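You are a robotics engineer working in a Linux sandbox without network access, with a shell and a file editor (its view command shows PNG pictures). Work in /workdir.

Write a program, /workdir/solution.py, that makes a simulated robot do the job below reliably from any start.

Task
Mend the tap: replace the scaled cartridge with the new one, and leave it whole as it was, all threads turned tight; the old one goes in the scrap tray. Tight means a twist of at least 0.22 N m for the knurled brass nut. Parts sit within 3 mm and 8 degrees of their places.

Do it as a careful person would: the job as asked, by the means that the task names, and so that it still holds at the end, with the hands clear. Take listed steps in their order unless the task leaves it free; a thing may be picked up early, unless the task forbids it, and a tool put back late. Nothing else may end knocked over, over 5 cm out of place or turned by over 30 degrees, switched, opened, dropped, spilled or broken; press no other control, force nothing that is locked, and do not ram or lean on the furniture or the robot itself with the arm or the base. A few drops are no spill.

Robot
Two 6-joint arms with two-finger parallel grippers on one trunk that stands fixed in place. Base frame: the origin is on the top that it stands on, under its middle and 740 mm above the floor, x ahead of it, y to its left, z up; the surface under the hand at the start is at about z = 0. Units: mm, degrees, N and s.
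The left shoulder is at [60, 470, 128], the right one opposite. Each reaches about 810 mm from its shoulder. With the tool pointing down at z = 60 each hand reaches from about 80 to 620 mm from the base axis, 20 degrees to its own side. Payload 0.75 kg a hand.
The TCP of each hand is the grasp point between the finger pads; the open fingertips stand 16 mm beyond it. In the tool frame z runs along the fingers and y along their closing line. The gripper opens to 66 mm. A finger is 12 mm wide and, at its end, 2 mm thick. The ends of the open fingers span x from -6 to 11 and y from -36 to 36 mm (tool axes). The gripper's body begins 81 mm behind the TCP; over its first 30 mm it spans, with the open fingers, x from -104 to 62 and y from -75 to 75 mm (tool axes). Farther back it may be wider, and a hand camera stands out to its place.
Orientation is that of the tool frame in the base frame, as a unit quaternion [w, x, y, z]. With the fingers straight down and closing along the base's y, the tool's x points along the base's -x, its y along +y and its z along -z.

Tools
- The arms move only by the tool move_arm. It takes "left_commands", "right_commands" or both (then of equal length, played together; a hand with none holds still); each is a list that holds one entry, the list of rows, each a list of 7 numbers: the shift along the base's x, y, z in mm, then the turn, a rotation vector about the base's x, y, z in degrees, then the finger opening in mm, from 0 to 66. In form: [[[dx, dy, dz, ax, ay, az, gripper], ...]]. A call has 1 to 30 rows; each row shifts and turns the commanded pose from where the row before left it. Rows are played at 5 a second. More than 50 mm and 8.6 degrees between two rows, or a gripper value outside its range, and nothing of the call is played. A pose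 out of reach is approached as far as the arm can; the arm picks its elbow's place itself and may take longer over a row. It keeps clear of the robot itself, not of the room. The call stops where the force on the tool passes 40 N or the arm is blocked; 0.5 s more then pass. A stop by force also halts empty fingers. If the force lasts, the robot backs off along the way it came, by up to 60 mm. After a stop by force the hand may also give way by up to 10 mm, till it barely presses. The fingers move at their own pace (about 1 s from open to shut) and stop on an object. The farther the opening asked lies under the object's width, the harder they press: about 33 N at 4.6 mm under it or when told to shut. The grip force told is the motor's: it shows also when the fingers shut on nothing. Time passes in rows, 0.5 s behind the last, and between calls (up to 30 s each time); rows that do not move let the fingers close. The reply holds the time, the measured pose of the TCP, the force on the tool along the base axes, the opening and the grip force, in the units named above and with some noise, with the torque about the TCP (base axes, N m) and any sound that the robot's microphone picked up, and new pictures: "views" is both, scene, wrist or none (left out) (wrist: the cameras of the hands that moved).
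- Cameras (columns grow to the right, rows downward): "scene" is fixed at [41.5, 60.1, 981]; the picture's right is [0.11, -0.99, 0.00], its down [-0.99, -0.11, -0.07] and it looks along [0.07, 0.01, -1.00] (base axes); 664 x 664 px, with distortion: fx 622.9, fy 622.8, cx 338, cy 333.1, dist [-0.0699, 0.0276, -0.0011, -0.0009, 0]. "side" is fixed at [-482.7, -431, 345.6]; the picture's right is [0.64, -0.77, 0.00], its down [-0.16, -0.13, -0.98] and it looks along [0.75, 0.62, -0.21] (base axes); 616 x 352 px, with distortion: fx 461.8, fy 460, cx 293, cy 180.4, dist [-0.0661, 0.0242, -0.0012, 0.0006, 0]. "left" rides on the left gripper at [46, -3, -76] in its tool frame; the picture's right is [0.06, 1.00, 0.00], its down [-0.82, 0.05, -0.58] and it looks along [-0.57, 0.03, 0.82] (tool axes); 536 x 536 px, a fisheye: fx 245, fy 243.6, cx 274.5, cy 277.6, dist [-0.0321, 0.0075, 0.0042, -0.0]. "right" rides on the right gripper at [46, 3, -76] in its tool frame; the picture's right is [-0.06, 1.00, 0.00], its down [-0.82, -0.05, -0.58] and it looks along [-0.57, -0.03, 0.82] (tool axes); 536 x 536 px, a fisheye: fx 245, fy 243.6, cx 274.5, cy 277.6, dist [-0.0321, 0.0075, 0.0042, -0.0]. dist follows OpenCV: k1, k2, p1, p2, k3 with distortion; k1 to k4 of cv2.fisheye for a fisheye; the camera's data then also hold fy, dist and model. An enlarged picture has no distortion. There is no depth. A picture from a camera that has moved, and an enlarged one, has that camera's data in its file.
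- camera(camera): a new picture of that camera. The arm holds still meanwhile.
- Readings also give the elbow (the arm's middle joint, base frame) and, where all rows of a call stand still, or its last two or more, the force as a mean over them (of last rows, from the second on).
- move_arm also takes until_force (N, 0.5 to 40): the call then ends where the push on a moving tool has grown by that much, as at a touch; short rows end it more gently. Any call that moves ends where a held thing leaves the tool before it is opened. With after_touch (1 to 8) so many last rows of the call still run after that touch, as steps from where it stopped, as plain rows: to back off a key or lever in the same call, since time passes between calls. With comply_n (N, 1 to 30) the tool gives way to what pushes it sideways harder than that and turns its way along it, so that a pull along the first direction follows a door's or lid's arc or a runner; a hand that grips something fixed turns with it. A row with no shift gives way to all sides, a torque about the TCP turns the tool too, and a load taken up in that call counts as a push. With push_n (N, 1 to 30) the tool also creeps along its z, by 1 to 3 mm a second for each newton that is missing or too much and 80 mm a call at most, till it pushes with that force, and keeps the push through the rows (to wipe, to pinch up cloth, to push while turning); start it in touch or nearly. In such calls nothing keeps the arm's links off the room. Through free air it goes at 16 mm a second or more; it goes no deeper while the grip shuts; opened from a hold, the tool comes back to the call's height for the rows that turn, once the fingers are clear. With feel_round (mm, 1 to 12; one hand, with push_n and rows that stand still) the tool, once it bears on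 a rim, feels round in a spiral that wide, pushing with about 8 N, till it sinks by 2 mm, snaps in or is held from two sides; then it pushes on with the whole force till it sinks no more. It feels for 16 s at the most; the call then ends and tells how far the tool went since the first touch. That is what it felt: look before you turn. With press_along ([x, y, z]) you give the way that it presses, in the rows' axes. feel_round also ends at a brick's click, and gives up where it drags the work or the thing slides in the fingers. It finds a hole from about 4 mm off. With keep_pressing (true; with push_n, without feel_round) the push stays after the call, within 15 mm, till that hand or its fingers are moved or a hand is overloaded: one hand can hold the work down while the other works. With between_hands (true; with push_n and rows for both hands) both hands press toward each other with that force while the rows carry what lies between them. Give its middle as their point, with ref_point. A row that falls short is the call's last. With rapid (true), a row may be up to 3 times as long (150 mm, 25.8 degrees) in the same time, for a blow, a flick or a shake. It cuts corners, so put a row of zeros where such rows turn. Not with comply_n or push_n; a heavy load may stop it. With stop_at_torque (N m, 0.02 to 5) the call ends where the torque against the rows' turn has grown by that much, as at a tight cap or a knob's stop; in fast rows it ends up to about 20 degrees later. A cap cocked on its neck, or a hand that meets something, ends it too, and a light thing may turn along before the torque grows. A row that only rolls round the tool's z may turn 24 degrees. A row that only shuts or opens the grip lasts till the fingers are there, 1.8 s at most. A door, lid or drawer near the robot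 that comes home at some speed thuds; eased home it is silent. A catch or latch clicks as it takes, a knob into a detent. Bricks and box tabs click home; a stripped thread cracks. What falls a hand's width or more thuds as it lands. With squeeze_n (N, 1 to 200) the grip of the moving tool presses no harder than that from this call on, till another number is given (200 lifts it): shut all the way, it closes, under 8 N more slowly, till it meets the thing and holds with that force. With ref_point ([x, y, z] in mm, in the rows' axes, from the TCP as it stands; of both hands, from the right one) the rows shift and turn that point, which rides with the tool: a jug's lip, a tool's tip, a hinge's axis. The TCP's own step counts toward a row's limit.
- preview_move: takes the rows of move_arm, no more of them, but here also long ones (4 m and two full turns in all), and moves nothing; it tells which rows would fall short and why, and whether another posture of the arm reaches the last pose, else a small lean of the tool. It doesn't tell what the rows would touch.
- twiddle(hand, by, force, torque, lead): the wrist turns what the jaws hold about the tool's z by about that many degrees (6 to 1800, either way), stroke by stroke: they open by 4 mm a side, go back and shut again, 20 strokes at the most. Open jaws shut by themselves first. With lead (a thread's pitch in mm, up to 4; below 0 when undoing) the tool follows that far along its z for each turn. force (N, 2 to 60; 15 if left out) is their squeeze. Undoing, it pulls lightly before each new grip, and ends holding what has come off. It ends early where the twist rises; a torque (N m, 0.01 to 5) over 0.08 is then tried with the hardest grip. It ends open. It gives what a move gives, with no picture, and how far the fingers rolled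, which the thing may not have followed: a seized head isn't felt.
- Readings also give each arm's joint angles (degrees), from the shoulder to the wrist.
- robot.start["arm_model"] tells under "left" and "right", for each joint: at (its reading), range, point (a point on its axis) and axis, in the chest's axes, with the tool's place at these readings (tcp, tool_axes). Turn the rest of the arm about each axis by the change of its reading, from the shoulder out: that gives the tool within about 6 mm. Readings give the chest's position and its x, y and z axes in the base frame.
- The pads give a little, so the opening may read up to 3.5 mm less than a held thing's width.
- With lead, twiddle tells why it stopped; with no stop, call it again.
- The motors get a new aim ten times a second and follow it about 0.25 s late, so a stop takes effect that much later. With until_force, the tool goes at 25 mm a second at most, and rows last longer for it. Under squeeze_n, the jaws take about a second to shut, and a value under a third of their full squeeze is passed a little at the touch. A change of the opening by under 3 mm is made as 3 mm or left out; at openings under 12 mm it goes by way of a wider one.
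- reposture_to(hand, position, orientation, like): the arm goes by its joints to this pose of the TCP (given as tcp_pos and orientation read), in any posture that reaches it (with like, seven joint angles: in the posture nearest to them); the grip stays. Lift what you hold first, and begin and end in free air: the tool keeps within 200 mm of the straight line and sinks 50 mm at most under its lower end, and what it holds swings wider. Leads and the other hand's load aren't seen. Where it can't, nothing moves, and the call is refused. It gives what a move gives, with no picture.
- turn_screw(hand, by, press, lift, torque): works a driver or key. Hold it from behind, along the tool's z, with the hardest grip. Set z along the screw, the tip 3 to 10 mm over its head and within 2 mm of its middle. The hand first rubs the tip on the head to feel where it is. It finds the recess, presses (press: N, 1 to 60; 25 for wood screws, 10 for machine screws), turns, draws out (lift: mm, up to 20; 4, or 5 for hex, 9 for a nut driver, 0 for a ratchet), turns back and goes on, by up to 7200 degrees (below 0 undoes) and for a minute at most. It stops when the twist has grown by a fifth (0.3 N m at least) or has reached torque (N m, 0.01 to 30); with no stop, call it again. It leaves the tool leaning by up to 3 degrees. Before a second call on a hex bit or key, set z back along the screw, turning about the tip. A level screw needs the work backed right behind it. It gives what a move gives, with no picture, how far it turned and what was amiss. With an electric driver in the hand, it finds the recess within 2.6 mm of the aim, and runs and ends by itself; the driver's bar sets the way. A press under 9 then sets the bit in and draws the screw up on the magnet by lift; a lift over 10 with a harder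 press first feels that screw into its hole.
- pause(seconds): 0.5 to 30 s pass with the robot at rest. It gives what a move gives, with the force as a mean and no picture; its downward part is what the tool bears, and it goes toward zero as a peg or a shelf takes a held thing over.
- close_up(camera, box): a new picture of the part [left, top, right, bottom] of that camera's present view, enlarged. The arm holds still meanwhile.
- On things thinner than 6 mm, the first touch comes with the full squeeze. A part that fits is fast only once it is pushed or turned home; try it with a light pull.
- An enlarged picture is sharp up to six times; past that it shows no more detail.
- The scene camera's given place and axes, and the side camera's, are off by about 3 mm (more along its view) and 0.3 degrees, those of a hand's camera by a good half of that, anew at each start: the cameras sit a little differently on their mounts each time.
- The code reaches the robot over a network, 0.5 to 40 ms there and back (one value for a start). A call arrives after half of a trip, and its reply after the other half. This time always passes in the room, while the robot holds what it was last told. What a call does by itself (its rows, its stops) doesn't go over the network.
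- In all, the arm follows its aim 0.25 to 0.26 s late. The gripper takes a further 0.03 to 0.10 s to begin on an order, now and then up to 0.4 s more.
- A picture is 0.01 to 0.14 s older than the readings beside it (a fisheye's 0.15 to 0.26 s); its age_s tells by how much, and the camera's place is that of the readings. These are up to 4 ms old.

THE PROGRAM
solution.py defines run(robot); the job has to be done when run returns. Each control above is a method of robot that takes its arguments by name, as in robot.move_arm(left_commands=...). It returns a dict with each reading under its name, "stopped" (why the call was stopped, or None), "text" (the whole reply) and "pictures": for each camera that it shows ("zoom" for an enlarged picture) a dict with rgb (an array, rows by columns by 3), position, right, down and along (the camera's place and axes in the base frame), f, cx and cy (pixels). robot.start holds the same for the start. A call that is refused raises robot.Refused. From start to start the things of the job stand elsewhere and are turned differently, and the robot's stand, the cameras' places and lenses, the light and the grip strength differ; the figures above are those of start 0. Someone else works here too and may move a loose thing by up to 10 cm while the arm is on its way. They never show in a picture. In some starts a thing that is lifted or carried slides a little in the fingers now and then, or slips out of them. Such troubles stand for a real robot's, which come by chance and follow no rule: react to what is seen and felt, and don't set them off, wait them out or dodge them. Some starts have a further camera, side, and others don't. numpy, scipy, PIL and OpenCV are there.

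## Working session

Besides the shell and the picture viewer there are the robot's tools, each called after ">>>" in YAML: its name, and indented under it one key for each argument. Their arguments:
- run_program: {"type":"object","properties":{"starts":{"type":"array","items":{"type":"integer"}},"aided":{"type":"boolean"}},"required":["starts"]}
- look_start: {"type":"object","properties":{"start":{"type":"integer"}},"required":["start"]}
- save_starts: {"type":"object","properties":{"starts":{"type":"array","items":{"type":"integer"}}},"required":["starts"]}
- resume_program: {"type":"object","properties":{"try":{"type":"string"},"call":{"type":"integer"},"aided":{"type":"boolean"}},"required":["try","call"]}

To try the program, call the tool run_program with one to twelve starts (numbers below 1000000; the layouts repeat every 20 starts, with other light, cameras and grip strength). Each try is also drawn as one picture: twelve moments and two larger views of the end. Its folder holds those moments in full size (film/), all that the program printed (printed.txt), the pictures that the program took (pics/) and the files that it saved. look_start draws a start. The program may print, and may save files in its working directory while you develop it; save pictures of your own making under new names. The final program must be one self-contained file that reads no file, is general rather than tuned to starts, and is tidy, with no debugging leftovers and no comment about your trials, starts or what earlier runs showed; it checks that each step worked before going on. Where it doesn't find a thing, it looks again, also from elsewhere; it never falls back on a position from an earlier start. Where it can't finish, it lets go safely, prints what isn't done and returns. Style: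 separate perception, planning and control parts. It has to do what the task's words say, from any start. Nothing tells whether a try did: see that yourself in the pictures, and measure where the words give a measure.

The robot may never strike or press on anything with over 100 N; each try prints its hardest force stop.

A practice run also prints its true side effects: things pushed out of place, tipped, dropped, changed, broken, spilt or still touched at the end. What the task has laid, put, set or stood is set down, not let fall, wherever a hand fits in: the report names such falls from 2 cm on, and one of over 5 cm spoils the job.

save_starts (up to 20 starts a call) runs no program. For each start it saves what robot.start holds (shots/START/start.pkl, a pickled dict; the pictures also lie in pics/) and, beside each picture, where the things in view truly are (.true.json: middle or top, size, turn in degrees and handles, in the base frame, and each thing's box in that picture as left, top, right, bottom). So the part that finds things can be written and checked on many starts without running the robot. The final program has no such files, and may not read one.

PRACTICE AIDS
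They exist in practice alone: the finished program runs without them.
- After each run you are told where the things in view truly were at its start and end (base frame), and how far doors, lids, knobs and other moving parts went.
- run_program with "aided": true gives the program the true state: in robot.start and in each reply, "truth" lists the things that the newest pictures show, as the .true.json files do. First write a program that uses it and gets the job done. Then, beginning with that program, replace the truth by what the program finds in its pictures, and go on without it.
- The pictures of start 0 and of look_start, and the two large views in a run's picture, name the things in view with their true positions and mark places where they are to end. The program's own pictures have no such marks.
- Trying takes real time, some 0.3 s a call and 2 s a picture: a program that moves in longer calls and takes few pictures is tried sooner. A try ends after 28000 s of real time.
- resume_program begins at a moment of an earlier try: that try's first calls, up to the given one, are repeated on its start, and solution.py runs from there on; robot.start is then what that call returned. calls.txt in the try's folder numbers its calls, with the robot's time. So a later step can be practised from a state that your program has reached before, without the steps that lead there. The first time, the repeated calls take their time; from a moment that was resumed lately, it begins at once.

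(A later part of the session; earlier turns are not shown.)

```bash
cd /workdir; cat src/e1_arm.py src/e2_bench.py src/e3_leaning.py
```

```text
# ======================================================================================
# Planning: the arms
# ======================================================================================

def read_tool(reply, side):
    tool = pose(reply[f"{side}_tcp_pos"])
    tool[:3, :3] = Rotation.from_quat(np.roll(reply[f"{side}_orientation"], -1)).as_matrix()
    return tool


class Arm:
    """The kinematics of one arm, and what has been learnt about the errors of its readings."""

    def __init__(self, start, side):
        model = start["arm_model"][side]
        chest = np.array(start["chest position"])
        self.moving = [i for i, (low, high) in enumerate(model["range"]) if high > low]
        self.rest, self.ranges, self.points, axes = (np.array(model[key], float)[self.moving]
                                                     for key in ("at", "range", "point", "axis"))
        self.points += chest
        self.axes = unit(axes)
        self.tool = frame(np.array(model["tcp"]) + chest, model["tool_axes"])
        self.shoulder, elbow, wrist = self.points[[1, 2, 4]]
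        self.span = np.linalg.norm(elbow - self.shoulder) + np.linalg.norm(wrist - elbow)
        self.hand_length = np.linalg.norm(self.tool[:3, 3] - wrist)
        self.offsets = np.zeros(6)  # true joint angles less their readings
        self.given_mount = inverse(read_tool(start, side)) @ View(start["pictures"][side]).pose
        self.mount = self.finger_mount = self.given_mount  # the camera in the tool frame
        self.sightings = []  # joint readings, the tap in the camera's frame, and its weights

    def forward(self, joints, with_jacobian=False):
        chain, axes, points = np.eye(4), [], []
        for axis, point, angle in zip(self.axes, self.points, joints - self.rest):
            axes.append(chain[:3, :3] @ axis)
            points.append(carry(chain, point))
            link = pose(turn=axis * angle)
            link[:3, 3] = point - link[:3, :3] @ point
            chain = chain @ link
        tool = chain @ self.tool
        if not with_jacobian:
            return tool
        return tool, np.c_[np.radians(np.cross(axes, tool[:3, 3] - np.array(points))), axes].T

    def solve(self, target, joints):
        """The joint angles nearest to `joints` that bring the tool to `target`."""
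        joints = np.array(joints, float)
        for _ in range(25):
            tool, jacobian = self.forward(joints, with_jacobian=True)
            change = np.linalg.solve(jacobian.T @ jacobian + 1e-4 * np.eye(6),
                                     jacobian.T @ step_between(tool, target))
            largest = np.abs(change).max()
            joints += change * 15 / max(largest, 15)
            if largest < 1e-3:
                break
        return joints

    def bearing(self, xy):
        away = np.asarray(xy, float)[..., :2] - self.shoulder[:2]
        return np.degrees(np.arctan2(away[..., 1], away[..., 0]))

    def twist(self, xy, yaw):
        """How far the wrist is rolled from the middle of its range at this place and yaw."""
        return wrap(yaw - self.bearing(xy))

    def ceiling(self, xy):
        """The greatest height that the downward tool reaches in comfort over these places."""
        radius = np.linalg.norm(np.asarray(xy, float)[..., :2] - self.shoulder[:2], axis=-1)
        rise = np.sqrt(np.maximum((self.span - 18) ** 2 - radius ** 2, 0))
        height = self.shoulder[2] + rise - self.hand_length
        return np.where((radius > 135) & (rise > 0), np.minimum(height, 340), -np.inf)

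    def reaches(self, poses):
        """Whether the tool can go through these poses, of which the first is a downward one."""
        place, joints = poses[0][:3, 3], self.rest
        yaws = self.bearing(place) + np.linspace(0, self.twist(place, yaw_of(poses[0])), 3)
        for target in [upright(*place, yaw) @ DOWN for yaw in yaws] + poses[1:]:
            joints = self.solve(target, joints)
            leeway = np.min((self.ranges - joints[:, None]) * [-1, 1])
            miss = np.abs(step_between(self.forward(joints), target)).max()
            stretch = np.linalg.norm(carry(target, [0, 0, -self.hand_length]) - self.shoulder)
            if miss > 1 or leeway < 8 or abs(joints[4]) < 15 or stretch > self.span - 8:
                return False
        return True

    def calibrate(self, view, seen, tap, deviations):
        """Add a sighting of the tap, and fit the joints' offsets and the camera's mount to all.

        `tap` is where the tap is thought to be, to within `deviations` of x, y and yaw. The
        place that fits best is returned.
        """
        joints = view.joints
        error = np.linalg.inv(seen.information + 1e-6 * np.eye(6)) + spread(*[0.3] * 3, *[0.1] * 3)
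        weights = np.linalg.inv(np.linalg.cholesky(error))
        self.sightings.append((joints, inverse(seen.pose) @ view.pose, weights))
        scale = np.r_[[2.5] * 6, 0.5, 0.4, 0.5, 0.2, 0.2, 0.2, deviations]

        def unpack(values):
            offsets, mount, (x, y, yaw) = np.split(values * scale, [6, 12])
            return offsets, self.finger_mount @ from_six(mount), tap @ upright(x, y, 0, yaw)

        def misses(values):
            offsets, mount, place = unpack(values)
            return np.concatenate([values] + [
                weight @ six(into_tap @ inverse(self.forward(read + offsets) @ mount) @ place)
                for read, into_tap, weight in self.sightings])

        self.offsets, self.mount, place = unpack(least_squares(misses, np.zeros(15)).x)
        return place


# ======================================================================================
# Planning: the bench
# ======================================================================================

MARGINS = (22, 14, 8, 3)  # room to keep at the sides: the first of these that can be had
HEADROOM = 16
UNFIT = -1000  # the merit of a pose that has no room
NECK_TOP, STEM_TOP, TRAY_FLOOR = 80, 134, 4
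TAP_CEILING, TABLE_CEILING = 190, 150  # a hand works at a place if it can rise so high there


def hull(part, held):
    """Points round a part, in the frame of the tool that holds it at the pose `held`."""
    points = [circle(8) * block.radius + [0, y, z] for block in part.blocks
              for y in np.arange(block.near, block.far + 1, 18) for z in (0, block.top)]
    return carry(held, np.vstack([*points, np.zeros(3)]))


def firmly_held(part, held):
    """Whether a part lies near enough to the middle of the fingers, and in line with them."""
    x, _, z = carry(held, [0, 0, part.grip])
    return abs(x) < 7 and abs(z) < 8 and tilt_of(DOWN @ held) < 10


class Bench:
    """Where the things are, and where there is room between them."""

    def __init__(self):
        self.places = {TRUNK: TRUNK_PLACE}
        self.fitted = set()  # the parts that are on the tap
        self.lost = {}  # parts that are not known to stand ready, and where they were last
        self.scene = None

    def seat(self, part, rise=0.0):
        return self.places[TAP] @ upright(z=part.seat + rise)

    def fit(self, part):
        self.fitted.add(part)
        self.places[part] = self.seat(part)

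    def take(self, part):
        self.fitted.discard(part)
        self.places.pop(part, None)

    def lose(self, part, last):
        self.take(part)
        self.lost[part] = last.copy()

    def move_tap(self, place):
        change = place @ inverse(self.places[TAP])
        for thing in self.fitted | {TAP}:
            self.places[thing] = change @ self.places[thing]

    def on_tap(self, but=None):
        """The shapes of the parts on the tap, with their poses."""
        return [(part.shape, self.places[part]) for part in self.fitted - {but}]

    def hiders(self, part):
        """What may hide a part that is on the tap or over it."""
        return [(BOARD, self.places[TAP]), *self.on_tap(but=part)]

    def at_tap(self, place, within=25):
        return distance(place, self.places[TAP]) < within

    def in_tray(self, place):
        x, y, _ = carry(inverse(self.places[TRAY]), place[:3, 3])
        return abs(x) < 68 and abs(y) < 48

    def hover(self, part, yaw):
        """The pose from which a hand looks down on a part."""
        place = self.places[part]
        top = max(place[2, 3] + part.height, STEM_TOP if part in self.fitted else 0)
        return upright(*place[:2, 3], top + 34, yaw) @ DOWN

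    def heights(self, xy, margin, ignore=()):
        """How high things stand within `margin` of these points."""
        heights = np.zeros(xy.shape[:-1])
        for thing, place in self.places.items():
            if thing not in ignore:
                x, y = np.moveaxis((xy - place[:2, 3]) @ levelled(place)[:2, :2], -1, 0)
                for block in thing.blocks:
                    heights = np.maximum(heights, block.heights(x, y, margin, place[2, 3]))
        return heights

    def floor(self, xy, yaw, points, margin, ignore=()):
        """The lowest height of the TCP at which these points of the tool are over everything."""
        heading = np.exp(1j * np.radians(yaw))[..., None] * (-points[:, 0] + 1j * points[:, 1])
        plan = np.asarray(xy)[..., None, :2] + np.stack([heading.real, heading.imag], axis=-1)
        return (self.heights(plan, margin, ignore) + points[:, 2]).max(axis=-1)

    def room(self, xy, z, yaws, ignore, points=gripper_underside(OPEN)):
        """For each yaw, the widest of the margins that these points of a tool have here."""
        yaws = np.asarray(yaws, float)
        return np.max([margin * (self.floor(xy, yaws, points, margin, ignore) <= z)
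                       for margin in MARGINS], axis=0)

    def clearance(self, tool, points):
        """The widest of the margins that these points of a tool have in any pose of it."""
        points = carry(tool, points)
        return next((margin for margin in MARGINS
                     if np.all(points[:, 2] > self.heights(points[:, :2], margin) + 3)), 0)

    def on_leaflet(self, points):
        """How much the leaflet, whose drawings may pass for parts, showed at these points."""
        near = self.heights(points[..., :2], 60, ignore=set(self.places) - {LEAFLET}) > 0
        return near * self.scene.sample(self.scene.share("white"), points)

    def admits(self, part, placed):
        """Whether a part can lie so: on the tap over its seat, or else clear of other things."""
        middle, body = carry(placed, part.middle), carry(placed, part.body)
        if self.at_tap(placed, within=45) and middle[2] > 60:
            return middle[2] > part.seat + part.middle[2] - 3
        buried = np.mean(self.heights(body[:, :2], -8) > body[:, 2] + 4)
        return buried < 0.2 and self.on_leaflet(body[None]).mean() < 0.2

    def merit(self, arm, xy, z, yaws, ignore, twist=0.0):
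        """How good each yaw is for work at this place: room first, then a wrist near `twist`."""
        twists, room = arm.twist(xy, np.asarray(yaws, float)), self.room(xy, z, yaws, ignore)
        merit = np.where(room, 10 * room, UNFIT) - 0.3 * np.abs(twists - twist)
        return np.where(np.abs(twists) < 155, merit, -np.inf)

    def best_yaw(self, arm, xy, z, ignore=(), twist=0.0, load=None):
        """The best yaw for work at this place; `load` are points under a part in the fingers."""
        yaws = np.arange(-180, 180, 10.0)
        merit = self.merit(arm, xy, z, yaws, ignore, twist)
        if load is not None:
            merit += 10 * self.room(xy, load[:, 2].max(), yaws, ignore, load)
        return yaws[merit.argmax()]

    def merit_at_tap(self, arm, part, yaws, twist=0.0):
        return self.merit(arm, self.places[TAP][:2, 3], part.seat + part.grip, yaws,
                          {TAP, part} | self.fitted, twist)

    def grip_yaw(self, arm, part, for_tap):
        """The best yaw for taking a part, and for bringing it to the tap if that is to follow.

        None means that the part has to be moved first.
        """
        place = self.places[part]
        turns = np.array(part.grip_yaws or range(-180, 180, 10), float)
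        yaws = yaw_of(place) + turns
        if part in self.fitted:
            return yaws[self.merit_at_tap(arm, part, yaws).argmax()]
        merit = self.merit(arm, place[:2, 3], part.grip, yaws, {part})
        if for_tap and part.grip_yaws:
            merit += self.merit_at_tap(arm, part, yaw_of(self.places[TAP]) + turns)
        return yaws[merit.argmax()] if merit.max() > UNFIT / 2 else None

    def lookouts(self, arm):
        """Poses from which a hand's camera surveys its side of the bench."""
        side = np.sign(arm.shoulder[1])
        for x, y, yaw in ((170, 170, -60), (270, 90, -90), (110, 130, -120), (230, 260, 20)):
            xy = (x, side * y)
            yield upright(*xy, min(arm.ceiling(xy), 270), side * yaw) @ DOWN

    def tap_lookouts(self, arm):
        """Poses from which a hand's camera sees the tap: from before it, then from over it."""
        tap = self.places[TAP][:2, 3]
        toward = unit(arm.shoulder[:2] - tap)
        views = [(130, 250, 0), (190, 190, 0)]
        if arm.ceiling(tap) >= TAP_CEILING:
            views += [(10, 196, 70), (10, 196, -70)]
        for away, z, twist in views:
            xy = tap + min(away, np.linalg.norm(arm.shoulder[:2] - tap) - 230) * toward
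            z = min(z, arm.ceiling(xy))
            yield upright(*xy, z, self.best_yaw(arm, xy, z, self.fitted, twist=twist)) @ DOWN

    def peepholes(self, arm, point):
        """Two poses, well apart, from which a hand's camera sees what lies at this point."""
        options, yaws = [], np.arange(-180, 180, 30.0)
        for xy in level_grid(point, 120, 40, 0).reshape(-1, 3)[:, :2]:
            z = min(arm.ceiling(xy), max(point[2] + 110, 160))
            if z > point[2] + 80:
                for yaw, merit in zip(yaws, self.merit(arm, xy, z - HEADROOM, yaws, ())):
                    tool = upright(*xy, z, yaw) @ DOWN
                    x, y, _ = carry(inverse(tool), point)
                    if -45 < x < 110 and abs(y) < 130 and merit > 0:
                        options.append((merit - np.hypot(x, y), tool))
        tools = [tool for _, tool in sorted(options, key=SCORE, reverse=True)]
        return tools[:1] + [tool for tool in tools
                            if distance(tool @ arm.mount, tools[0] @ arm.mount) > 70][:1]

    def stroke(self, arm):
        """The yaws, in rising order, between which the wrist is to turn the nut."""
        middle = arm.bearing(self.places[TAP][:2, 3])
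        options = [(middle + shift - half, middle + shift + half)
                   for half in (90, 60, 40) for shift in range(-60, 61, 15)]
        return max(options, key=lambda ends: 0.6 * (ends[1] - ends[0])
                   + self.merit_at_tap(arm, NUT, np.linspace(*ends, 13)).min())

    def free_spots(self, arms, part, near):
        """Places near `near`, the best first, where the part can stand and these arms take it.

        The middle of the bench, which both arms reach, is kept for handing things over.
        """
        spots = level_grid((200, 0), 420, 20, 0).reshape(-1, 3)[:, :2]
        for arm in arms:
            spots = spots[(spots[:, 0] > 30) & (arm.ceiling(spots) > TABLE_CEILING + 5)
                          & (np.linalg.norm(spots - arm.shoulder[:2], axis=1) > 250)]
        gap = np.max([gap * (self.heights(spots, gap + part.radius, {part}) == 0)
                      for gap in range(0, 65, 5)], axis=0)
        spots, gap = spots[gap >= 15], gap[gap >= 15]
        if not len(spots):
            raise GiveUp(f"there is no free place for the {part.name}")
        around = spots[:, None] + np.vstack([circle(12) * 20, circle(12) * 45])[:, :2]
        bare = self.scene.sample(self.scene.share("table"), np.insert(around, 2, 0, axis=-1))
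        cost = np.linalg.norm(spots - near[:2], axis=1) - 4 * gap - 150 * bare.mean(axis=1)
        if len(arms) == 1:
            cost += 400 * (spots[:, 1] * np.sign(arms[0].shoulder[1]) < 90)
        best = np.argsort(cost)[:120]
        room = self.room(spots[best, None], part.grip, range(0, 360, 45), {part})
        return spots[best[np.argsort(cost[best] - 6 * room.mean(axis=1) - 20 * room.max(axis=1))]]

    def swing(self, arm, tool, points):
        """The way into a leaning pose: from a downward one round to over it, then straight down."""
        z = max(tool[2, 3], 196 if self.at_tap(tool, within=60) else 125)
        xy, yaw = tool[:2, 3] - 120 * tool[:2, 2], yaw_of(tool)
        clear = self.floor(xy, np.array(yaw), points, MARGINS[1]) + HEADROOM
        start = upright(*xy, max(np.clip(arm.ceiling(xy), 110, z), clear), yaw) @ DOWN
        step = step_between(start, upright(z=z - tool[2, 3]) @ tool)
        return [stepped(start, share * step) for share in np.linspace(0, 1, 4)] + [tool]

    def route(self, arm, start, goal, points, least=0.0):
        """Poses, a row apart, that take the downward tool from start to goal over everything.

        `points` are those of the tool and its load; the way across is at least `least` high.
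        """
        ends = np.array([start[:2, 3], goal[:2, 3]])
        first, last = (arm.bearing(end[:2, 3]) + arm.twist(end[:2, 3], yaw_of(end))
                       for end in (start, goal))
        vias = level_grid(ends.mean(axis=0), 240, 40, 0).reshape(-1, 3)[:, :2]
        vias = vias[np.isfinite(arm.ceiling(vias))]
        vias = vias[np.argsort(np.linalg.norm(vias[:, None] - ends, axis=2).sum(axis=1))][:70]
        corners, lower = [(*ends.mean(axis=0), (first + last) / 2)], min(start[2, 3], goal[2, 3])
        corners += [(*via, yaw) for via in vias for yaw in (first, last)]
        # As a last resort the trunk is left to the robot, which keeps clear of it by itself.
        for margin, ignore in [*product(MARGINS, [()]), (MARGINS[-1], [TRUNK])]:
            for corner in corners:
                plan = in_rows([(*ends[0], first), corner, (*ends[1], last)], (12, 12, 6))
                floor = self.floor(plan[:, :2], plan[:, 2], points, margin, ignore) + HEADROOM
                ceiling = arm.ceiling(plan[:, :2]) + 12
                ceiling[:4] = np.maximum(ceiling[:4], start[2, 3])
                if ceiling.min() > 0 and np.all(floor <= np.maximum(ceiling, lower)):
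                    z = arch(np.maximum(floor, least), start[2, 3], goal[2, 3])
                    z = np.minimum(z, np.maximum(ceiling, floor))
                    way = np.vstack([(*ends[0], first, start[2, 3]), np.c_[plan, z],
                                     (*ends[1], last, goal[2, 3])])
                    return [upright(x, y, z, yaw) @ DOWN
                            for x, y, yaw, z in in_rows(way, (26, 26, 7.5, 22))[1:]]
        raise NoWay("there is no way to that place")


def in_rows(corners, limits):
    """Evenly spaced points along a line with corners, no step longer than the limits."""
    corners = np.array(corners, float)
    run = np.r_[0, np.cumsum(np.linalg.norm(np.diff(corners, axis=0) / limits, axis=1) + 1e-9)]
    marks = np.linspace(0, run[-1], int(run[-1]) + 2)
    return np.stack([np.interp(marks, run, column) for column in corners.T], axis=1)


def arch(floor, first, last):
    """The lowest heights over `floor`, from `first` to `last`, that rise once and sink once."""
    padded = np.r_[floor[0], floor, floor[-1]]
    floor = np.max([padded[:-2], floor, padded[2:], np.full_like(floor, min(first, last))], axis=0)
    return np.minimum(np.maximum.accumulate(floor), np.maximum.accumulate(floor[::-1])[::-1])


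# ======================================================================================
# Planning: grips with a leaning hand, for parts that have fallen over or stand awkwardly
# ======================================================================================

MOST_LEAN = 52


def wide_opening(part):
    return min(max(part.holds.values()) + 22, OPEN)


def fits_between(part, held, width):
    """Whether fingers that close to this width meet nothing else of the part on their way."""
    x, y, z = carry(held, part.body).T
    return not np.any((np.abs(x - 2) < 10) & (z < 17) & (np.abs(y) > width / 2 + 2) | (z < -70))


def rests(part, held):
    """Poses of the tool in which its load rests on the origin, with their costs, the best first.

    Let go, the load falls onto its foot if it is tilted by less than `tipping`, and else onto its
    side, from where it has to be taken once more.
    """
    tipping = np.degrees(np.arctan2(part.radius - abs(part.middle[1]), part.middle[2]))
    gripper, options = gripper_underside(wide_opening(part)), []
    for lean in np.linspace(-MOST_LEAN, MOST_LEAN, 17):
        tool = pose(turn=(0, lean, 0)) @ DOWN
        load, own = carry(tool @ held, part.body)[:, 2], carry(tool, gripper)[:, 2]
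        x, y, z = carry(tool @ held, part.middle)
        floor, tilt = min(load.min(), own.min()), tilt_of(tool @ held)
        awkward = (max(load.min() + 3 - own.min(), 0)
                   + max(z - floor - np.hypot(part.radius, part.middle[2]), 0))
        cost = np.interp(tilt, (0, 0.3 * tipping, 0.75 * tipping, tipping, 86, 180),
                         (0, 6, 40, 110, 110, 500))
        cost += (lean / 15) ** 2 + 0.3 * np.ptp(load) + 6 * awkward
        options.append((cost, pose((-x, -y, -floor)) @ tool))
    return sorted(options, key=SCORE)


def ways_in(bench, arm, options, points):
    """The ways into those of these poses that are clear and in reach, the cheapest first."""
    for _, tool in sorted(options, key=SCORE):
        way = bench.swing(arm, tool, points)
        if (way[0][2, 3] < arm.ceiling(way[0][:2, 3]) + 12 and arm.reaches(way)
                and all(bench.clearance(each, points) for each in way[:-1])):
            yield way


def grasps(bench, arm, part, placed):
    """Ways to take a part that lies at this pose, such that it can be stood up afterwards."""
    gripper, options = gripper_underside(wide_opening(part)), []
    for yaw, slant in product(range(0, 360, 15), range(-180, 180, 10)):
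        turn = upright(yaw=yaw) @ pose(turn=(0, slant, 0)) @ DOWN
        lean, slope = lean_of(placed @ turn), abs((placed @ turn)[2, 1])
        if lean > MOST_LEAN or slope > 0.3:
            continue
        for (z, width), short in product(part.holds.items(), (4, 9, 15)):
            held = upright(z=short) @ inverse(turn) @ upright(z=-z)
            tool = placed @ inverse(held)
            room = fits_between(part, held, width) and bench.clearance(tool, gripper)
            if room:
                cost = (lean / 14) ** 2 + 100 * slope + (short / 3) ** 2
                cost += abs(z - part.middle[2]) / 2 + rests(part, held)[0][0]
                options.append((cost - room, tool))
    return ways_in(bench, arm, options, gripper)


def landings(bench, arm, part, held, near):
    """Ways to set down a load that lies aslant in the fingers, at a free place.

    A place is better if the hand can lean there the opposite way too, for a further grip.
    """
    gripper, options = gripper_underside(wide_opening(part)), []
    spots = bench.free_spots([arm], part, near)[::4]
    for cost, rest in rests(part, held)[:5]:
        for (rank, xy), yaw in product(enumerate(spots), range(0, 360, 20)):
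            room, opposite = (bench.clearance(upright(*xy, 4, yaw + turn) @ rest, gripper)
                              for turn in (0, 180))
            if room:
                options.append((cost + 0.5 * rank - room - opposite, upright(*xy, 0, yaw) @ rest))
    return ways_in(bench, arm, options, np.vstack([gripper, hull(part, held)]))
```

```bash
cd /workdir; cat src/f1_hand.py src/f2_crew.py
```

```text
# ======================================================================================
# Control
# ======================================================================================

# How far each joint hangs beyond its command, and how far it trails it either way by friction.
SAG = np.array([0, 0.8, 0.55, 0, 0.1, 0])
DEAD_BAND = np.array([0.24, 0.58, 0.37, 0.08, 0.04, 0.24])
TOO_CLOSE = "the arm would meet the robot's body"


def pushing(force):
    """The options of a move during which the hand pushes straight down."""
    return {"push_n": force, "press_along": [0, 0, -1]}


class Hand:
    """Moves one hand and takes its pictures. Poses are true ones, as far as they are known."""

    def __init__(self, robot, side):
        self.robot, self.side = robot, side
        self.arm = Arm(robot.start, side)
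        self.lens = View(robot.start["pictures"][side])
        self.table_colour = None
        self.slack = np.zeros(6)  # by how much the command leads each joint
        self.width = OPEN  # the opening that is asked for
        self.load, self.held = None, None  # the part in the fingers and its pose in the tool frame
        self.snapped = False  # whether a part has been heard to snap home
        self.note(robot.start)

    def note(self, reply):
        tool = read_tool(reply, self.side)
        angles = np.array(reply[f"{self.side}_joint angles"])[self.arm.moving]
        self.joints = self.arm.solve(tool, angles)
        self.pose = self.arm.forward(self.joints + self.arm.offsets)
        self.opening = reply[f"{self.side}_opening"]
        self.torque = reply[f"{self.side}_wrist_torque"] @ tool[:3, 2]
        self.reply = reply
        self.snapped |= "snap" in str(reply.get("heard"))

    def command(self, joints):
        """The commanded pose at which the arm has these joint angles."""
        return self.arm.forward(joints + self.slack - SAG)

    @property
    def roll_axis(self):
        return self.command(self.joints)[:3, 2]

    @property
    def load_pose(self):
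        return self.pose @ self.held

    @property
    def underside(self):
        points = gripper_underside(self.opening)
        return np.vstack([points, hull(self.load, self.held)]) if self.load else points

    # Pictures

    def look(self, point=None, half=125):
        """A picture from this hand: the whole view, or the part of it round a point enlarged."""
        if point is None:
            picture = self.robot.camera(camera=self.side)["pictures"][self.side]
        else:
            middle = self.lens.pixels(carry(inverse(self.pose @ self.arm.mount), point))
            corner = np.clip(middle - half, 0, self.lens.size - 2 * half - 1).astype(int)
            frame_box = [*corner.tolist(), *(corner + 2 * half).tolist()]
            picture = self.robot.close_up(camera=self.side, box=frame_box)["pictures"]["zoom"]
        view = View(picture)
        view.joints = self.arm.solve(view.pose @ inverse(self.arm.given_mount), self.joints)
        view.table_colour = self.table_colour
        self.joints = view.joints
        self.place(view)
        for edges, within in finger_wedges(self.opening):
            edges, within = (carry(inverse(self.arm.mount), points) for points in (edges, within))
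            normals = np.cross(edges[:, 0], edges[:, 1])
            view.blind.append(normals * np.sign(normals @ within)[:, None])
        return view

    def measure_mount(self):
        """Find where the camera sits on the hand from where it sees the open fingers."""
        view = self.look(self.pose[:3, 3])
        view.pose, view.blind = self.arm.given_mount, []
        seen = match(view, FINGERS, np.eye(4), spread(2, 2, 3, 0.15, 0.15, 0.15))
        if seen.support > 0.7:
            self.arm.mount = self.arm.finger_mount = inverse(seen.pose) @ view.pose

    def place(self, view):
        """Give the hand and its latest view the poses that the present calibration tells."""
        self.pose = self.arm.forward(view.joints + self.arm.offsets)
        view.pose = self.pose @ self.arm.mount

    # Moves by position

    def orders(self, steps):
        """These steps of shift and turn in the form that the robot takes."""
        return {f"{self.side}_commands": [[[*map(float, step), self.width] for step in steps]]}

    def send(self, steps, **options):
        """Have one call play these steps; tell why it was stopped, if it was."""
        before = self.joints
        reply = self.robot.move_arm(**self.orders(steps), **options)
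        self.note(reply)
        moved = self.joints - before
        self.slack = np.where(np.abs(moved) > 0.2, np.sign(moved) * DEAD_BAND, self.slack)
        return reply["stopped"] or (TOO_CLOSE if TOO_CLOSE in reply["text"] else None)

    def play(self, steps, **options):
        """Play any number of steps, of any length."""
        rows = []
        for step in steps:
            pieces = int(max(np.linalg.norm(step[:3]) / 48, np.linalg.norm(step[3:]) / 8.4)) + 1
            rows += [step / pieces] * pieces
        for first in range(0, len(rows), 30):
            stop = self.send(rows[first:first + 30], **options)
            if stop:
                raise Mishap(f"the {self.side} arm stopped: {stop}")

    def can_follow(self, poses):
        """Ask the robot whether it can take the tool through these poses."""
        joints = [self.joints]
        for target in poses:
            joints.append(self.arm.solve(target, joints[-1] + self.arm.offsets) - self.arm.offsets)
        commands = [self.command(each) for each in joints]
        reply = self.robot.preview_move(**self.orders(map(step_between, commands, commands[1:])))
        return "every row is in reach" in reply["text"]

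    def follow(self, poses):
        """Go through these poses, leading each joint by the play that it has to take up."""
        arm, joints = self.arm, self.joints
        commands = [self.command(joints)]
        for target in poses:
            ahead = arm.solve(target, joints + arm.offsets) - arm.offsets
            self.slack = np.clip(self.slack + 4 * (ahead - joints), -DEAD_BAND, DEAD_BAND)
            commands.append(self.command(ahead))
            joints = ahead
        lead = joints + self.slack
        self.play([*map(step_between, commands, commands[1:]), STILL, STILL])
        self.slack = np.clip(lead - self.joints, -DEAD_BAND, DEAD_BAND)

    def glide(self, target, pace=15.0):
        """Go straight to a pose near by, at most `pace` mm to a row."""
        start = self.pose
        step = step_between(start, target)
        rows = int(max(np.linalg.norm(step[:3]) / pace, np.linalg.norm(step[3:]) / 7)) + 1
        self.follow([stepped(start, step * (row + 1) / rows) for row in range(rows)])

    def rise(self, height, pace=15.0):
        self.glide(upright(z=height) @ self.pose, pace)

    def settle(self, target, within=1.0, lever=0.0, within_height=2.0, sink=np.inf):
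        """Correct the pose until the point `lever` beyond the TCP is this near to its aim.

        With `sink` the hand comes down by so much at a time. That leaves the joints bearing
        downward, so that the hand does not swerve when it goes on by feel.
        """
        tip = upright(z=lever)
        for attempt in range(12):
            miss = step_between(self.pose @ tip, target @ tip)
            ease = 1 + 0.05 * attempt
            turned = np.linalg.norm(miss[3:]) > 0.7 * ease
            if (not turned and np.linalg.norm(miss[:2]) < within * ease
                    and abs(miss[2]) < within_height * ease):
                return
            miss[3:] *= turned
            miss[2] = max(miss[2], -sink)
            self.glide(stepped(self.pose @ tip, 0.92 * miss) @ inverse(tip))
        if np.abs(step_between(self.pose, target)).max() > 5:
            raise Mishap(f"the {self.side} hand does not get to its aim")

    def set_fingers(self, width):
        self.width = float(min(width, OPEN))
        self.play([STILL] * 2)

    # Moves by feel

    def press(self, force, rows=5):
        """Creep down, by 2 mm a second for each newton short of this force."""
        self.play([STILL] * rows, **pushing(force))

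    def touch_down(self):
        """Lower the hand gently until it comes no farther."""
        for count in range(12):
            height = self.pose[2, 3]
            self.press(3, rows=8)
            if count and height - self.pose[2, 3] < 3:
                return
        raise Mishap("nothing is felt under the hand")

    def stir(self, drift, swing, radius=3.5):
        """Push lightly while going round in a spiral, and swinging about the fingers' axis.

        The middle of the spiral moves by `drift`.
        """
        row = np.arange(30)
        reach = np.minimum(radius * row / 20, radius) * (row < 29)
        path = np.zeros((30, 6))
        path[:, 0], path[:, 1] = reach * np.cos(row * np.pi / 4), reach * np.sin(row * np.pi / 4)
        path[:, :2] += np.outer(np.minimum(row / 6, 1), drift)
        path[:, 3:] = np.outer(swing * row / 29 * np.sin(row * 2 * np.pi / 14.5), self.roll_axis)
        self.play(np.diff(path, axis=0), **pushing(2))

    def roll(self, angle, pace=22.0, **options):
        """Turn clockwise, as seen from the wrist, about the fingers' axis; tell how far it went."""
        before = self.joints[5]
        rows = int(abs(angle) / pace) + 1
        self.send([np.r_[0, 0, 0, self.roll_axis * angle / rows]] * rows, **options)
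        return abs(self.joints[5] - before)


class Crew:
    """The two hands, of which only one is out over the bench at a time."""

    def __init__(self, robot, bench):
        self.bench = bench
        self.hands = [Hand(robot, side) for side in ("left", "right")]
        self.busy = None
        for hand in self.hands:
            bench.places[Thing(f"{hand.side} arm", ARM_FOOT)] = upright(*hand.arm.shoulder[:2])

    @staticmethod
    def home(hand):
        return upright(*hand.arm.shoulder[:2] + [210, 0], 320) @ DOWN

    def use(self, hand):
        """Make room for this hand by sending the other one home."""
        if self.busy not in (None, hand):
            self.travel(self.busy, self.home(self.busy), least=200)
        self.busy = hand

    def travel(self, hand, goal, least=0.0):
        self.use(hand)
        if lean_of(hand.pose) > 12:
            start, *_, over, _ = self.bench.swing(hand.arm, hand.pose, hand.underside)
            hand.glide(over, pace=10)
            hand.glide(start)
        hand.follow(self.bench.route(hand.arm, hand.pose, goal, hand.underside, least))

    def swing_in(self, hand, ways):
        """Bring a hand over the end of the first way that the robot can go; give that end."""
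        for way in islice(ways, 0, 24, 2):
            with suppress(NoWay):
                self.travel(hand, way[0], least=125)
                if hand.can_follow(way[1:]):
                    hand.glide(way[-2])
                    return way[-1]
        return None

    def nearest(self, place):
        """The hand that has the most height to spare at a place; the left one if both have."""
        return max(self.hands, key=lambda hand: hand.arm.ceiling(place[:2, 3])
                   + 20 * (hand.side == "left"))

    def able(self, *places):
        """The hands that can work at all these places, the one that is out already first."""
        def reaches(hand, place):
            need = TAP_CEILING if self.bench.at_tap(place) else TABLE_CEILING
            ceiling = hand.arm.ceiling(place[:2, 3])
            return ceiling >= need or (hand is self.nearest(place) and ceiling >= need - 70)

        hands = [hand for hand in self.hands if all(reaches(hand, place) for place in places)]
        return sorted(hands, key=lambda hand: hand is not self.busy)
```

```bash
cd /workdir; cat src/g2_job.py
```

```text
# ======================================================================================
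# The job: handling things
# ======================================================================================

ATTEMPTS = 10
PITCH = 1.33  # of the nut's thread
TIGHT = 0.45  # N m as read, which takes in the friction of the wrist


class Mender:
    def __init__(self, robot):
        self.robot, self.bench = robot, Bench()
        self.crew = Crew(robot, self.bench)
        self.scout = Scout(robot, self.bench, self.crew)

    def steps(self):
        yield "find the things", self.scout.survey
        for part in COVERS:
            yield f"take off the {part.name}", partial(self.take_off, part)
        yield "put the scaled cartridge into the scrap tray", self.scrap
        for part in (NEW_CARTRIDGE, *COVERS[::-1]):
            yield f"fit the {part.name}", partial(self.put_on, part)
        yield "move the hands clear", partial(self.crew.use, None)

    def attempt(self, step):
        """Do a step; after a mishap, put things in order and do it again."""
        for count in range(ATTEMPTS):
            try:
                if count:
                    self.recover()
                return step()
            except Mishap as mishap:
                print(f"  {mishap}")
        raise GiveUp("it went wrong again and again")

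    # After a mishap

    def recover(self):
        self.empty_hand()
        for part in list(self.bench.lost):
            self.rescue(part)

    def empty_hand(self):
        """Get the hand that is out empty and clear."""
        hand, bench = self.crew.busy, self.bench
        if hand is None:
            return
        hand.set_fingers(hand.width)
        part = hand.load
        if part and hand.opening > 4:
            if part in bench.lost:
                return self.land(hand)
            if part not in bench.places:
                if bench.at_tap(hand.pose):
                    self.lift(hand, STEM_TOP)
                return self.park(hand, hand.pose[:2, 3])
            hand.touch_down()
        if part:
            bench.lose(part, hand.pose)
        self.let_go(hand)

    def withdraw(self):
        """Break the job off: put down what is held, if need be on what is below, and move clear."""
        def put_down():
            if self.crew.busy and self.crew.busy.load:
                self.crew.busy.touch_down()
                self.let_go(self.crew.busy)

        for step in (self.empty_hand, put_down, partial(self.crew.use, None)):
            with suppress(Mishap, GiveUp, self.robot.Refused):
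                step()

    def let_go(self, hand):
        self.release(hand)
        hand.rise(max(min(hand.arm.ceiling(hand.pose[:2, 3]), 190) - hand.pose[2, 3], 0))
        hand.width = OPEN

    def rescue(self, part):
        """Find a lost part, and stand it up at a free place unless it stands already."""
        for _ in range(5):
            placed = self.scout.find_lost(part)
            if placed is None:
                del self.bench.lost[part]
                return
            self.land(self.pick_leaning(part, placed))
        raise Mishap(f"the {part.name} does not come to stand")

    def shift(self, part):
        """Move a part that cannot be taken from above to a free place, and begin the step anew."""
        placed = self.bench.places[part]
        self.bench.lose(part, placed)
        self.land(self.pick_leaning(part, placed))
        raise Mishap(f"the {part.name} stood awkwardly and has been moved")

    def pick_leaning(self, part, placed):
        """Take a part that lies anyhow, and give the hand that holds it."""
        crew = self.crew
        for hand in sorted(crew.hands, key=lambda hand: hand is not crew.nearest(placed)):
            self.scout.make_ready(hand)
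            hand.width = wide_opening(part)
            tool = crew.swing_in(hand, grasps(self.bench, hand.arm, part, placed))
            if tool is not None:
                break
        else:
            raise Mishap(f"no hand can get at the {part.name}")
        over, goal = hand.pose, self.scout.see_lying(hand, part, placed) @ tool
        hand.settle(upright(z=45) @ goal, within=2.5)
        hand.glide(upright(z=8) @ goal, pace=8)
        hand.settle(upright(z=8) @ goal, within=1.5)
        hand.glide(goal, pace=4)
        hand.set_fingers(SHUT)
        if all(abs(hand.opening - width) > 6 for width in part.holds.values()):
            raise Mishap(f"the {part.name} is not between the fingers as it should be")
        hand.rise(over[2, 3] - goal[2, 3], pace=8)
        hand.load, hand.held = part, inverse(tool) @ placed
        return hand

    def land(self, hand):
        """Set down a load that lies aslant in the fingers; pressing swings it onto its foot."""
        bench, part = self.bench, hand.load
        near = bench.places[TAP][:2, 3]
        tool = self.crew.swing_in(hand, landings(bench, hand.arm, part, hand.held, near))
        if tool is None:
            raise GiveUp(f"there is no free place for the {part.name}")
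        hand.glide(upright(z=16) @ tool, pace=10)
        hand.touch_down()
        hand.press(10)
        hand.press(1)
        bench.lose(part, hand.load_pose @ pose(part.middle))
        self.release(hand)

    # Picking up and setting down

    def pick(self, hand, part, for_tap=False):
        """Take a part from the tap or from the table, and lift it clear."""
        bench, scout = self.bench, self.scout
        scout.make_ready(hand)
        fitted = part in bench.fitted
        screwed = fitted and part is NUT
        hand.width = min(part.width + 24, OPEN)
        if part is NEW_CARTRIDGE and for_tap and not fitted:
            scout.read_lug(hand)
        yaw = bench.stroke(hand.arm)[0] if screwed else bench.grip_yaw(hand.arm, part, for_tap)
        if yaw is None:
            self.shift(part)
        self.crew.travel(hand, bench.hover(part, yaw), least=120)
        if not fitted:
            scout.see_on_table(hand, part)
        elif not scout.see_on_tap(hand, part):
            bench.lose(part, bench.places[part])
            raise Mishap(f"the {part.name} does not show on the tap")
        place = bench.places[part]
        if fitted and abs(place[2, 3] - part.seat) < 2.5:
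            place[2, 3] = part.seat
        if part.grip_yaws:
            yaw += wrap(yaw_of(place) - yaw, 90)
        goal = upright(*place[:2, 3], place[2, 3] + part.grip, yaw) @ DOWN
        if not (fitted or hand.can_follow([bench.hover(part, yaw), goal])):
            self.shift(part)
        hand.settle(bench.hover(part, yaw), within=2.5)
        hand.glide(upright(z=3) @ goal, pace=10)
        hand.settle(goal, within=1.2, within_height=1.0)
        hand.load, hand.held = part, inverse(goal) @ place
        self.take_hold(hand)
        if screwed:
            self.unscrew(hand)
        if fitted and part is RING:
            self.leave_cartridge(hand)
        self.lift(hand, (NECK_TOP if part in CARTRIDGES else STEM_TOP) if fitted else 0)
        self.check_hold(hand)
        bench.take(part)

    def leave_cartridge(self, hand):
        """Raise the ring a little and make sure that the cartridge under it does not follow."""
        bench = self.bench
        hand.rise(8, pace=4)
        bench.places[RING] = hand.load_pose
        for part in bench.fitted.intersection(CARTRIDGES):
            if self.scout.see_on_tap(hand, part) and bench.places[part][2, 3] > part.seat + 4:
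                bench.fit(part)
                raise Mishap("the fingers have caught the cartridge as well as the ring")

    @staticmethod
    def lift(hand, over):
        """Raise the hand until its load is clear of this height."""
        height = max(over + 14 + hand.held[2, 3], hand.pose[2, 3])
        hand.glide(upright(*hand.pose[:2, 3], height, yaw_of(hand.pose)) @ DOWN, pace=8)

    def take_hold(self, hand):
        hand.set_fingers(SHUT)
        self.check_hold(hand)

    @staticmethod
    def check_hold(hand):
        if abs(hand.opening - hand.load.width) > 3:
            raise Mishap(f"the {hand.load.name} is not between the fingers as it should be")

    @staticmethod
    def release(hand):
        hand.play([np.array([0, 0, 2.5, 0, 0, 0])])
        hand.set_fingers(hand.opening + 20)
        hand.load = None

    def set_down(self, hand, xy, floor=0.0):
        """Stand the part that the hand holds at this place."""
        bench, part = self.bench, hand.load
        self.scout.see_load(hand)
        hand.glide(upright(*xy, floor + 12, yaw_of(hand.load_pose)) @ inverse(hand.held), pace=10)
        hand.touch_down()
        place = upright(*hand.load_pose[:2, 3], floor, yaw_of(hand.load_pose))
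        self.release(hand)
        bench.places[part] = place
        hand.glide(bench.hover(part, yaw_of(hand.pose)))
        self.scout.see_on_table(hand, part)

    def park(self, hand, near, others=()):
        """Stand the hand's load at a free place that the other hands given reach as well."""
        bench, part = self.bench, hand.load
        self.scout.refresh()
        xy = bench.free_spots([each.arm for each in (hand, *others)], part, near)[0]
        twist = hand.arm.twist(hand.pose[:2, 3], yaw_of(hand.pose))
        yaw = bench.best_yaw(hand.arm, xy, part.grip, twist=twist, load=hull(part, hand.held))
        self.crew.travel(hand, upright(*xy, hand.held[2, 3] + 24, yaw) @ DOWN)
        self.set_down(hand, xy)

    def fetch(self, part, goal, for_tap=False):
        """Get a part into a hand that reaches the goal, by way of the table if need be."""
        crew, places = self.crew, self.bench.places
        takers, givers = crew.able(goal), crew.able(places[part])
        if not takers:
            raise GiveUp(f"the place for the {part.name} is out of reach")
        if not givers:
            self.shift(part)
        if not crew.able(places[part], goal):
            between = (places[part][:2, 3] + goal[:2, 3]) / 2
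            self.pick(givers[0], part)
            self.park(givers[0], between, takers[:1])
        hand = next(iter(crew.able(places[part], goal)), takers[0])
        self.pick(hand, part, for_tap)
        return hand

    # The nut

    def regrip(self, hand, yaw):
        """Open the fingers round the nut, turn the wrist to this yaw and take hold again."""
        hand.set_fingers(OPEN)
        arm, xy = hand.arm, hand.pose[:2, 3]
        hand.roll(arm.twist(xy, yaw_of(hand.pose)) - arm.twist(xy, yaw))
        middle = self.bench.seat(NUT, NUT.proud / 2 + NUT.grip)[:3, 3]
        hand.settle(upright(*middle, yaw) @ DOWN, within=1.3)
        self.take_hold(hand)

    def turn_nut(self, hand, angle, **options):
        turned = hand.roll(angle, **options)
        self.check_hold(hand)
        return turned

    def unscrew(self, hand):
        low, high = self.bench.stroke(hand.arm)
        loose = self.bench.places[NUT][2, 3] > NUT.seat + NUT.proud - 1.5
        to_go = 0 if loose else 360 * NUT.proud / PITCH + 90
        for stroke in range(20):
            height = hand.pose[2, 3]
            if stroke or not loose:
                to_go -= self.turn_nut(hand, -np.clip(to_go + 10, 70, high - low))
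            if to_go <= 0:
                hand.rise(18, pace=4)
                if hand.pose[2, 3] - height > 8:
                    return
                hand.play([np.array([0, 0, -18, 0, 0, 0])])
            self.regrip(hand, low)
        raise Mishap("the nut does not come off")

    def screw(self, hand):
        low, high = self.bench.stroke(hand.arm)
        self.turn_nut(hand, min(high - low, 150), pace=15, **pushing(3))
        self.bench.fit(NUT)
        for _ in range(24):
            self.regrip(hand, high)
            self.turn_nut(hand, high - low, pace=10, stop_at_torque=0.15)
            if hand.reply["stopped"]:
                self.regrip(hand, high)
                for _ in range(20):
                    hand.play([np.r_[0, 0, 0, 3 * hand.roll_axis], STILL, STILL])
                    if -hand.torque > TIGHT:
                        return
        raise Mishap("the nut does not come tight")

    # The steps

    def take_off(self, part):
        if part in self.bench.fitted:
            tap = self.bench.places[TAP]
            hand = self.crew.nearest(tap)
            self.pick(hand, part)
            self.park(hand, tap[:2, 3])

    def scrap(self):
        bench, part = self.bench, OLD_CARTRIDGE
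        if bench.in_tray(bench.places[part]):
            return
        self.scout.refresh()
        hand, height = self.fetch(part, bench.places[TRAY]), part.grip + 55
        for _ in range(4):
            known = bench.places[TRAY]
            yaw = bench.best_yaw(hand.arm, known[:2, 3], part.grip, {TRAY})
            self.crew.travel(hand, upright(*known[:2, 3], height, yaw) @ DOWN, least=height)
            place = self.scout.spot(hand.look(), TRAY, known[:2, 3], 130)
            if place is None:
                self.scout.hunt(TRAY)
                continue
            bench.places[TRAY] = place
            if distance(place, known) < 15:
                self.set_down(hand, place[:2, 3], TRAY_FLOOR)
                break
        if part not in bench.places or not bench.in_tray(bench.places[part]):
            raise Mishap("the scaled cartridge is not in the scrap tray")

    def line_up(self, hand):
        """Bring the hand's load upright over its seat, just short of where it may touch."""
        bench, part = self.bench, hand.load
        tap = bench.places[TAP]
        if part.grip_yaws:
            yaw = yaw_of(tap) - yaw_of(hand.load_pose) + yaw_of(hand.pose)
        elif part is NUT:
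            yaw = bench.stroke(hand.arm)[1]
        else:
            yaws = np.arange(-180, 180, 10.0)
            yaw = yaws[bench.merit_at_tap(hand.arm, part, yaws).argmax()]
        over = NECK_TOP if part in CARTRIDGES else STEM_TOP
        self.crew.travel(hand, upright(*tap[:2, 3], over + 18 + part.grip, yaw) @ DOWN)
        view = self.scout.see_load(hand)
        if view is None or not firmly_held(part, hand.held):
            raise Mishap(f"the {part.name} has shifted in the fingers")
        self.scout.sight_tap(hand, view, tap, spread(1, 1, 1.5, 0.3, 0.3, 0.5), tap)
        turn = 0 if part.grip_yaws else yaw_of(hand.load_pose) - yaw_of(tap)
        goal = bench.seat(part) @ upright(yaw=turn) @ inverse(hand.held)
        hand.settle(upright(z=over + 14 - part.seat) @ goal, within=1.5, lever=part.grip)
        if over > part.seat + part.entry:
            hand.glide(upright(z=part.entry + 13) @ goal, pace=6)
        hand.settle(upright(z=part.entry + 3) @ goal, within=0.8, lever=part.grip, sink=3.5)

    def feel_in(self, hand):
        """Lower the load onto the tap, working it in where it catches; tell whether it is in."""
        part = hand.load
        depth = part.seat + part.proud + 3
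        for count in range(4):
            if count:
                miss = step_between(hand.load_pose, self.bench.seat(part))[:2]
                hand.stir(miss, swing=8 if part.grip_yaws and count > 1 else 0)
            hand.touch_down()
            if count and hand.load_pose[2, 3] > depth:
                self.scout.see_load(hand)
            if hand.load_pose[2, 3] < depth:
                return True
            if tilt_of(hand.load_pose) > 5:
                break
        return False

    def insert(self, hand):
        for _ in range(4):
            self.line_up(hand)
            hand.snapped = False
            if self.feel_in(hand):
                return
            self.lift(hand, NECK_TOP if hand.load in CARTRIDGES else STEM_TOP)
        raise Mishap(f"the {hand.load.name} does not go in")

    @staticmethod
    def snap_home(hand):
        for force in (8, 14, 19, 24, 29, 30):
            if not hand.snapped:
                hand.press(force)
        hand.press(1)
        if not hand.snapped:
            raise Mishap(f"the {hand.load.name} does not snap home")

    def put_on(self, part):
        bench = self.bench
        hand = self.fetch(part, bench.places[TAP], for_tap=True)
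        self.insert(hand)
        if part is NUT:
            self.screw(hand)
        elif part.proud:
            self.snap_home(hand)
        self.release(hand)
        bench.fit(part)
        hand.glide(bench.hover(part, yaw_of(hand.pose)))
        if not self.scout.see_on_tap(hand, part) or bench.places[part][2, 3] > part.seat + 2.8:
            raise Mishap(f"the {part.name} does not sit as it should")
        bench.fit(part)


def run(robot):
    mender = Mender(robot)
    steps = list(mender.steps())
    for index, (name, step) in enumerate(steps):
        print(name)
        try:
            mender.attempt(step)
        except (GiveUp, robot.Refused) as reason:
            print(f"Stopped: {reason}. Not done: {'; '.join(name for name, _ in steps[index:])}.")
            mender.withdraw()
            return
    print("The tap is mended.")
```

```bash
cd /workdir; ls runs | tail -15; cat dev/sum.py; ls dev; cat build.py
```

```text
049_start83
049_start86
049_start90
050_start100
050_start101
050_start102
050_start103
050_start92
050_start93
050_start94
050_start95
050_start96
050_start97
050_start98
050_start99
import sys,glob,re,pickle,numpy as np
import os; LOW=float(os.environ.get('LOW',.0))
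for pat in sys.argv[1:]:
  for d in sorted(glob.glob(f'/workdir/runs/{pat}*')):
    try: L=open(d+'/log.txt').read().splitlines()
    except FileNotFoundError: continue
    step='';out=[];st={}
    want=False
    for l in L:
        if want and ' true ' in l: out.append('        -> '+l.strip()[:40]+' ... '+l[l.index(' true '):]); want=False
        if 'left the tool' in l and '!!' in l: want=True; l=re.sub(r'\(\w+ hand\): the held.*measured one','LEFT',l)
        elif 'left the tool' in l: continue
        if not l.startswith(' '): step=l.replace('take off the','-').replace('fit the','+').replace('put the scaled cartridge into the scrap tray','scrap').replace(' ','')[:6]; continue
        if not l.startswith('   ') and f'[{step}] {l.strip()}' not in out: out.append(f'[{step}] {l.strip()}')
        if ' stir ' in l: st[step]=st.get(step,0)+1
        if '!!' in l and 'torque grew' not in l and '/ snap' not in l and '/ pop' not in l: out.append(f'[{step}] {l.strip()[:130]}')
    G=pickle.load(open(d+'/log.pkl','rb')); mins={}
    for i,e in enumerate(G):
        if e['kind']=='match':
            same=i+1<len(G) and G[i+1]['kind']=='match' and G[i+1]['name']==e['name'] and G[i+1]['by']=='best_match' and e['support']<=.8
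            if not same and e['support']<LOW: out.append(f"low #{e['n']} {e['name']} {e['by']} {e['support']:.2f}")
            if e['by']=='see_load' and e['support']>.6:
                dd=np.linalg.inv(e['guess'])@e['pose']; t=np.degrees(np.arccos(min(dd[2,2],1)))
                if t>6 or np.linalg.norm(dd[:3,3])>7: out.append(f"slide #{e['n']} {e['name']} {np.round(dd[:3,3],1)} {t:.0f}deg")
    print(d.split('/')[-1],'stirs',st,'|',[l for l in L if not l.startswith(' ')][-1][:70]); 
    for o in out[:14]: print('     ',o)
__pycache__
base.py
bfit.py
cal4.pkl
dbg.py
dr.py
drop.py
e.py
ed.py
efit.py
ex.py
ex20.py
ex21.py
ex22.py
ex23.py
ex24.py
ex25.py
ex26.py
ex27.py
ex5.py
ex6.py
f1.py
f2.py
f3.py
f4.py
fall.py
fall2.py
fall3.py
k1.py
k2.py
k3.py
k4.pkl
k4.py
like1.py
like2.py
like3.py
like4.py
models.py
moved.py
peek.py
plan1.py
plan2.py
plan3.py
plan4.py
pv.py
rec.py
rec0.py
resc.sh
sh.py
sheet.py
sol.py
sum.py
sup.py
t1.py
t2.py
t3.py
t4.py
t5.py
t6.py
t7.py
t8.py
tools.py
trunk1.py
x1.py
x2.py
x3.py
x4.py
import sys,glob
s=''.join(open(f).read() for f in sorted(glob.glob('/workdir/src/*.py'))).rstrip('\n')+'\n'
open('/workdir/dev/sol.py','w').write(s)
a=sys.argv[1:]
if a:
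    res=(glob.glob(f'/workdir/runs/{a[1]}*')[0]+'/replies.pkl',int(a[2])) if len(a)>2 else None
    s+=f'\n\n_RESUME={res!r}\n'+''.join(open(f'/workdir/dev/{t}.py').read() for t in a[0].split('+'))
open('/workdir/solution.py','w').write(s)
```

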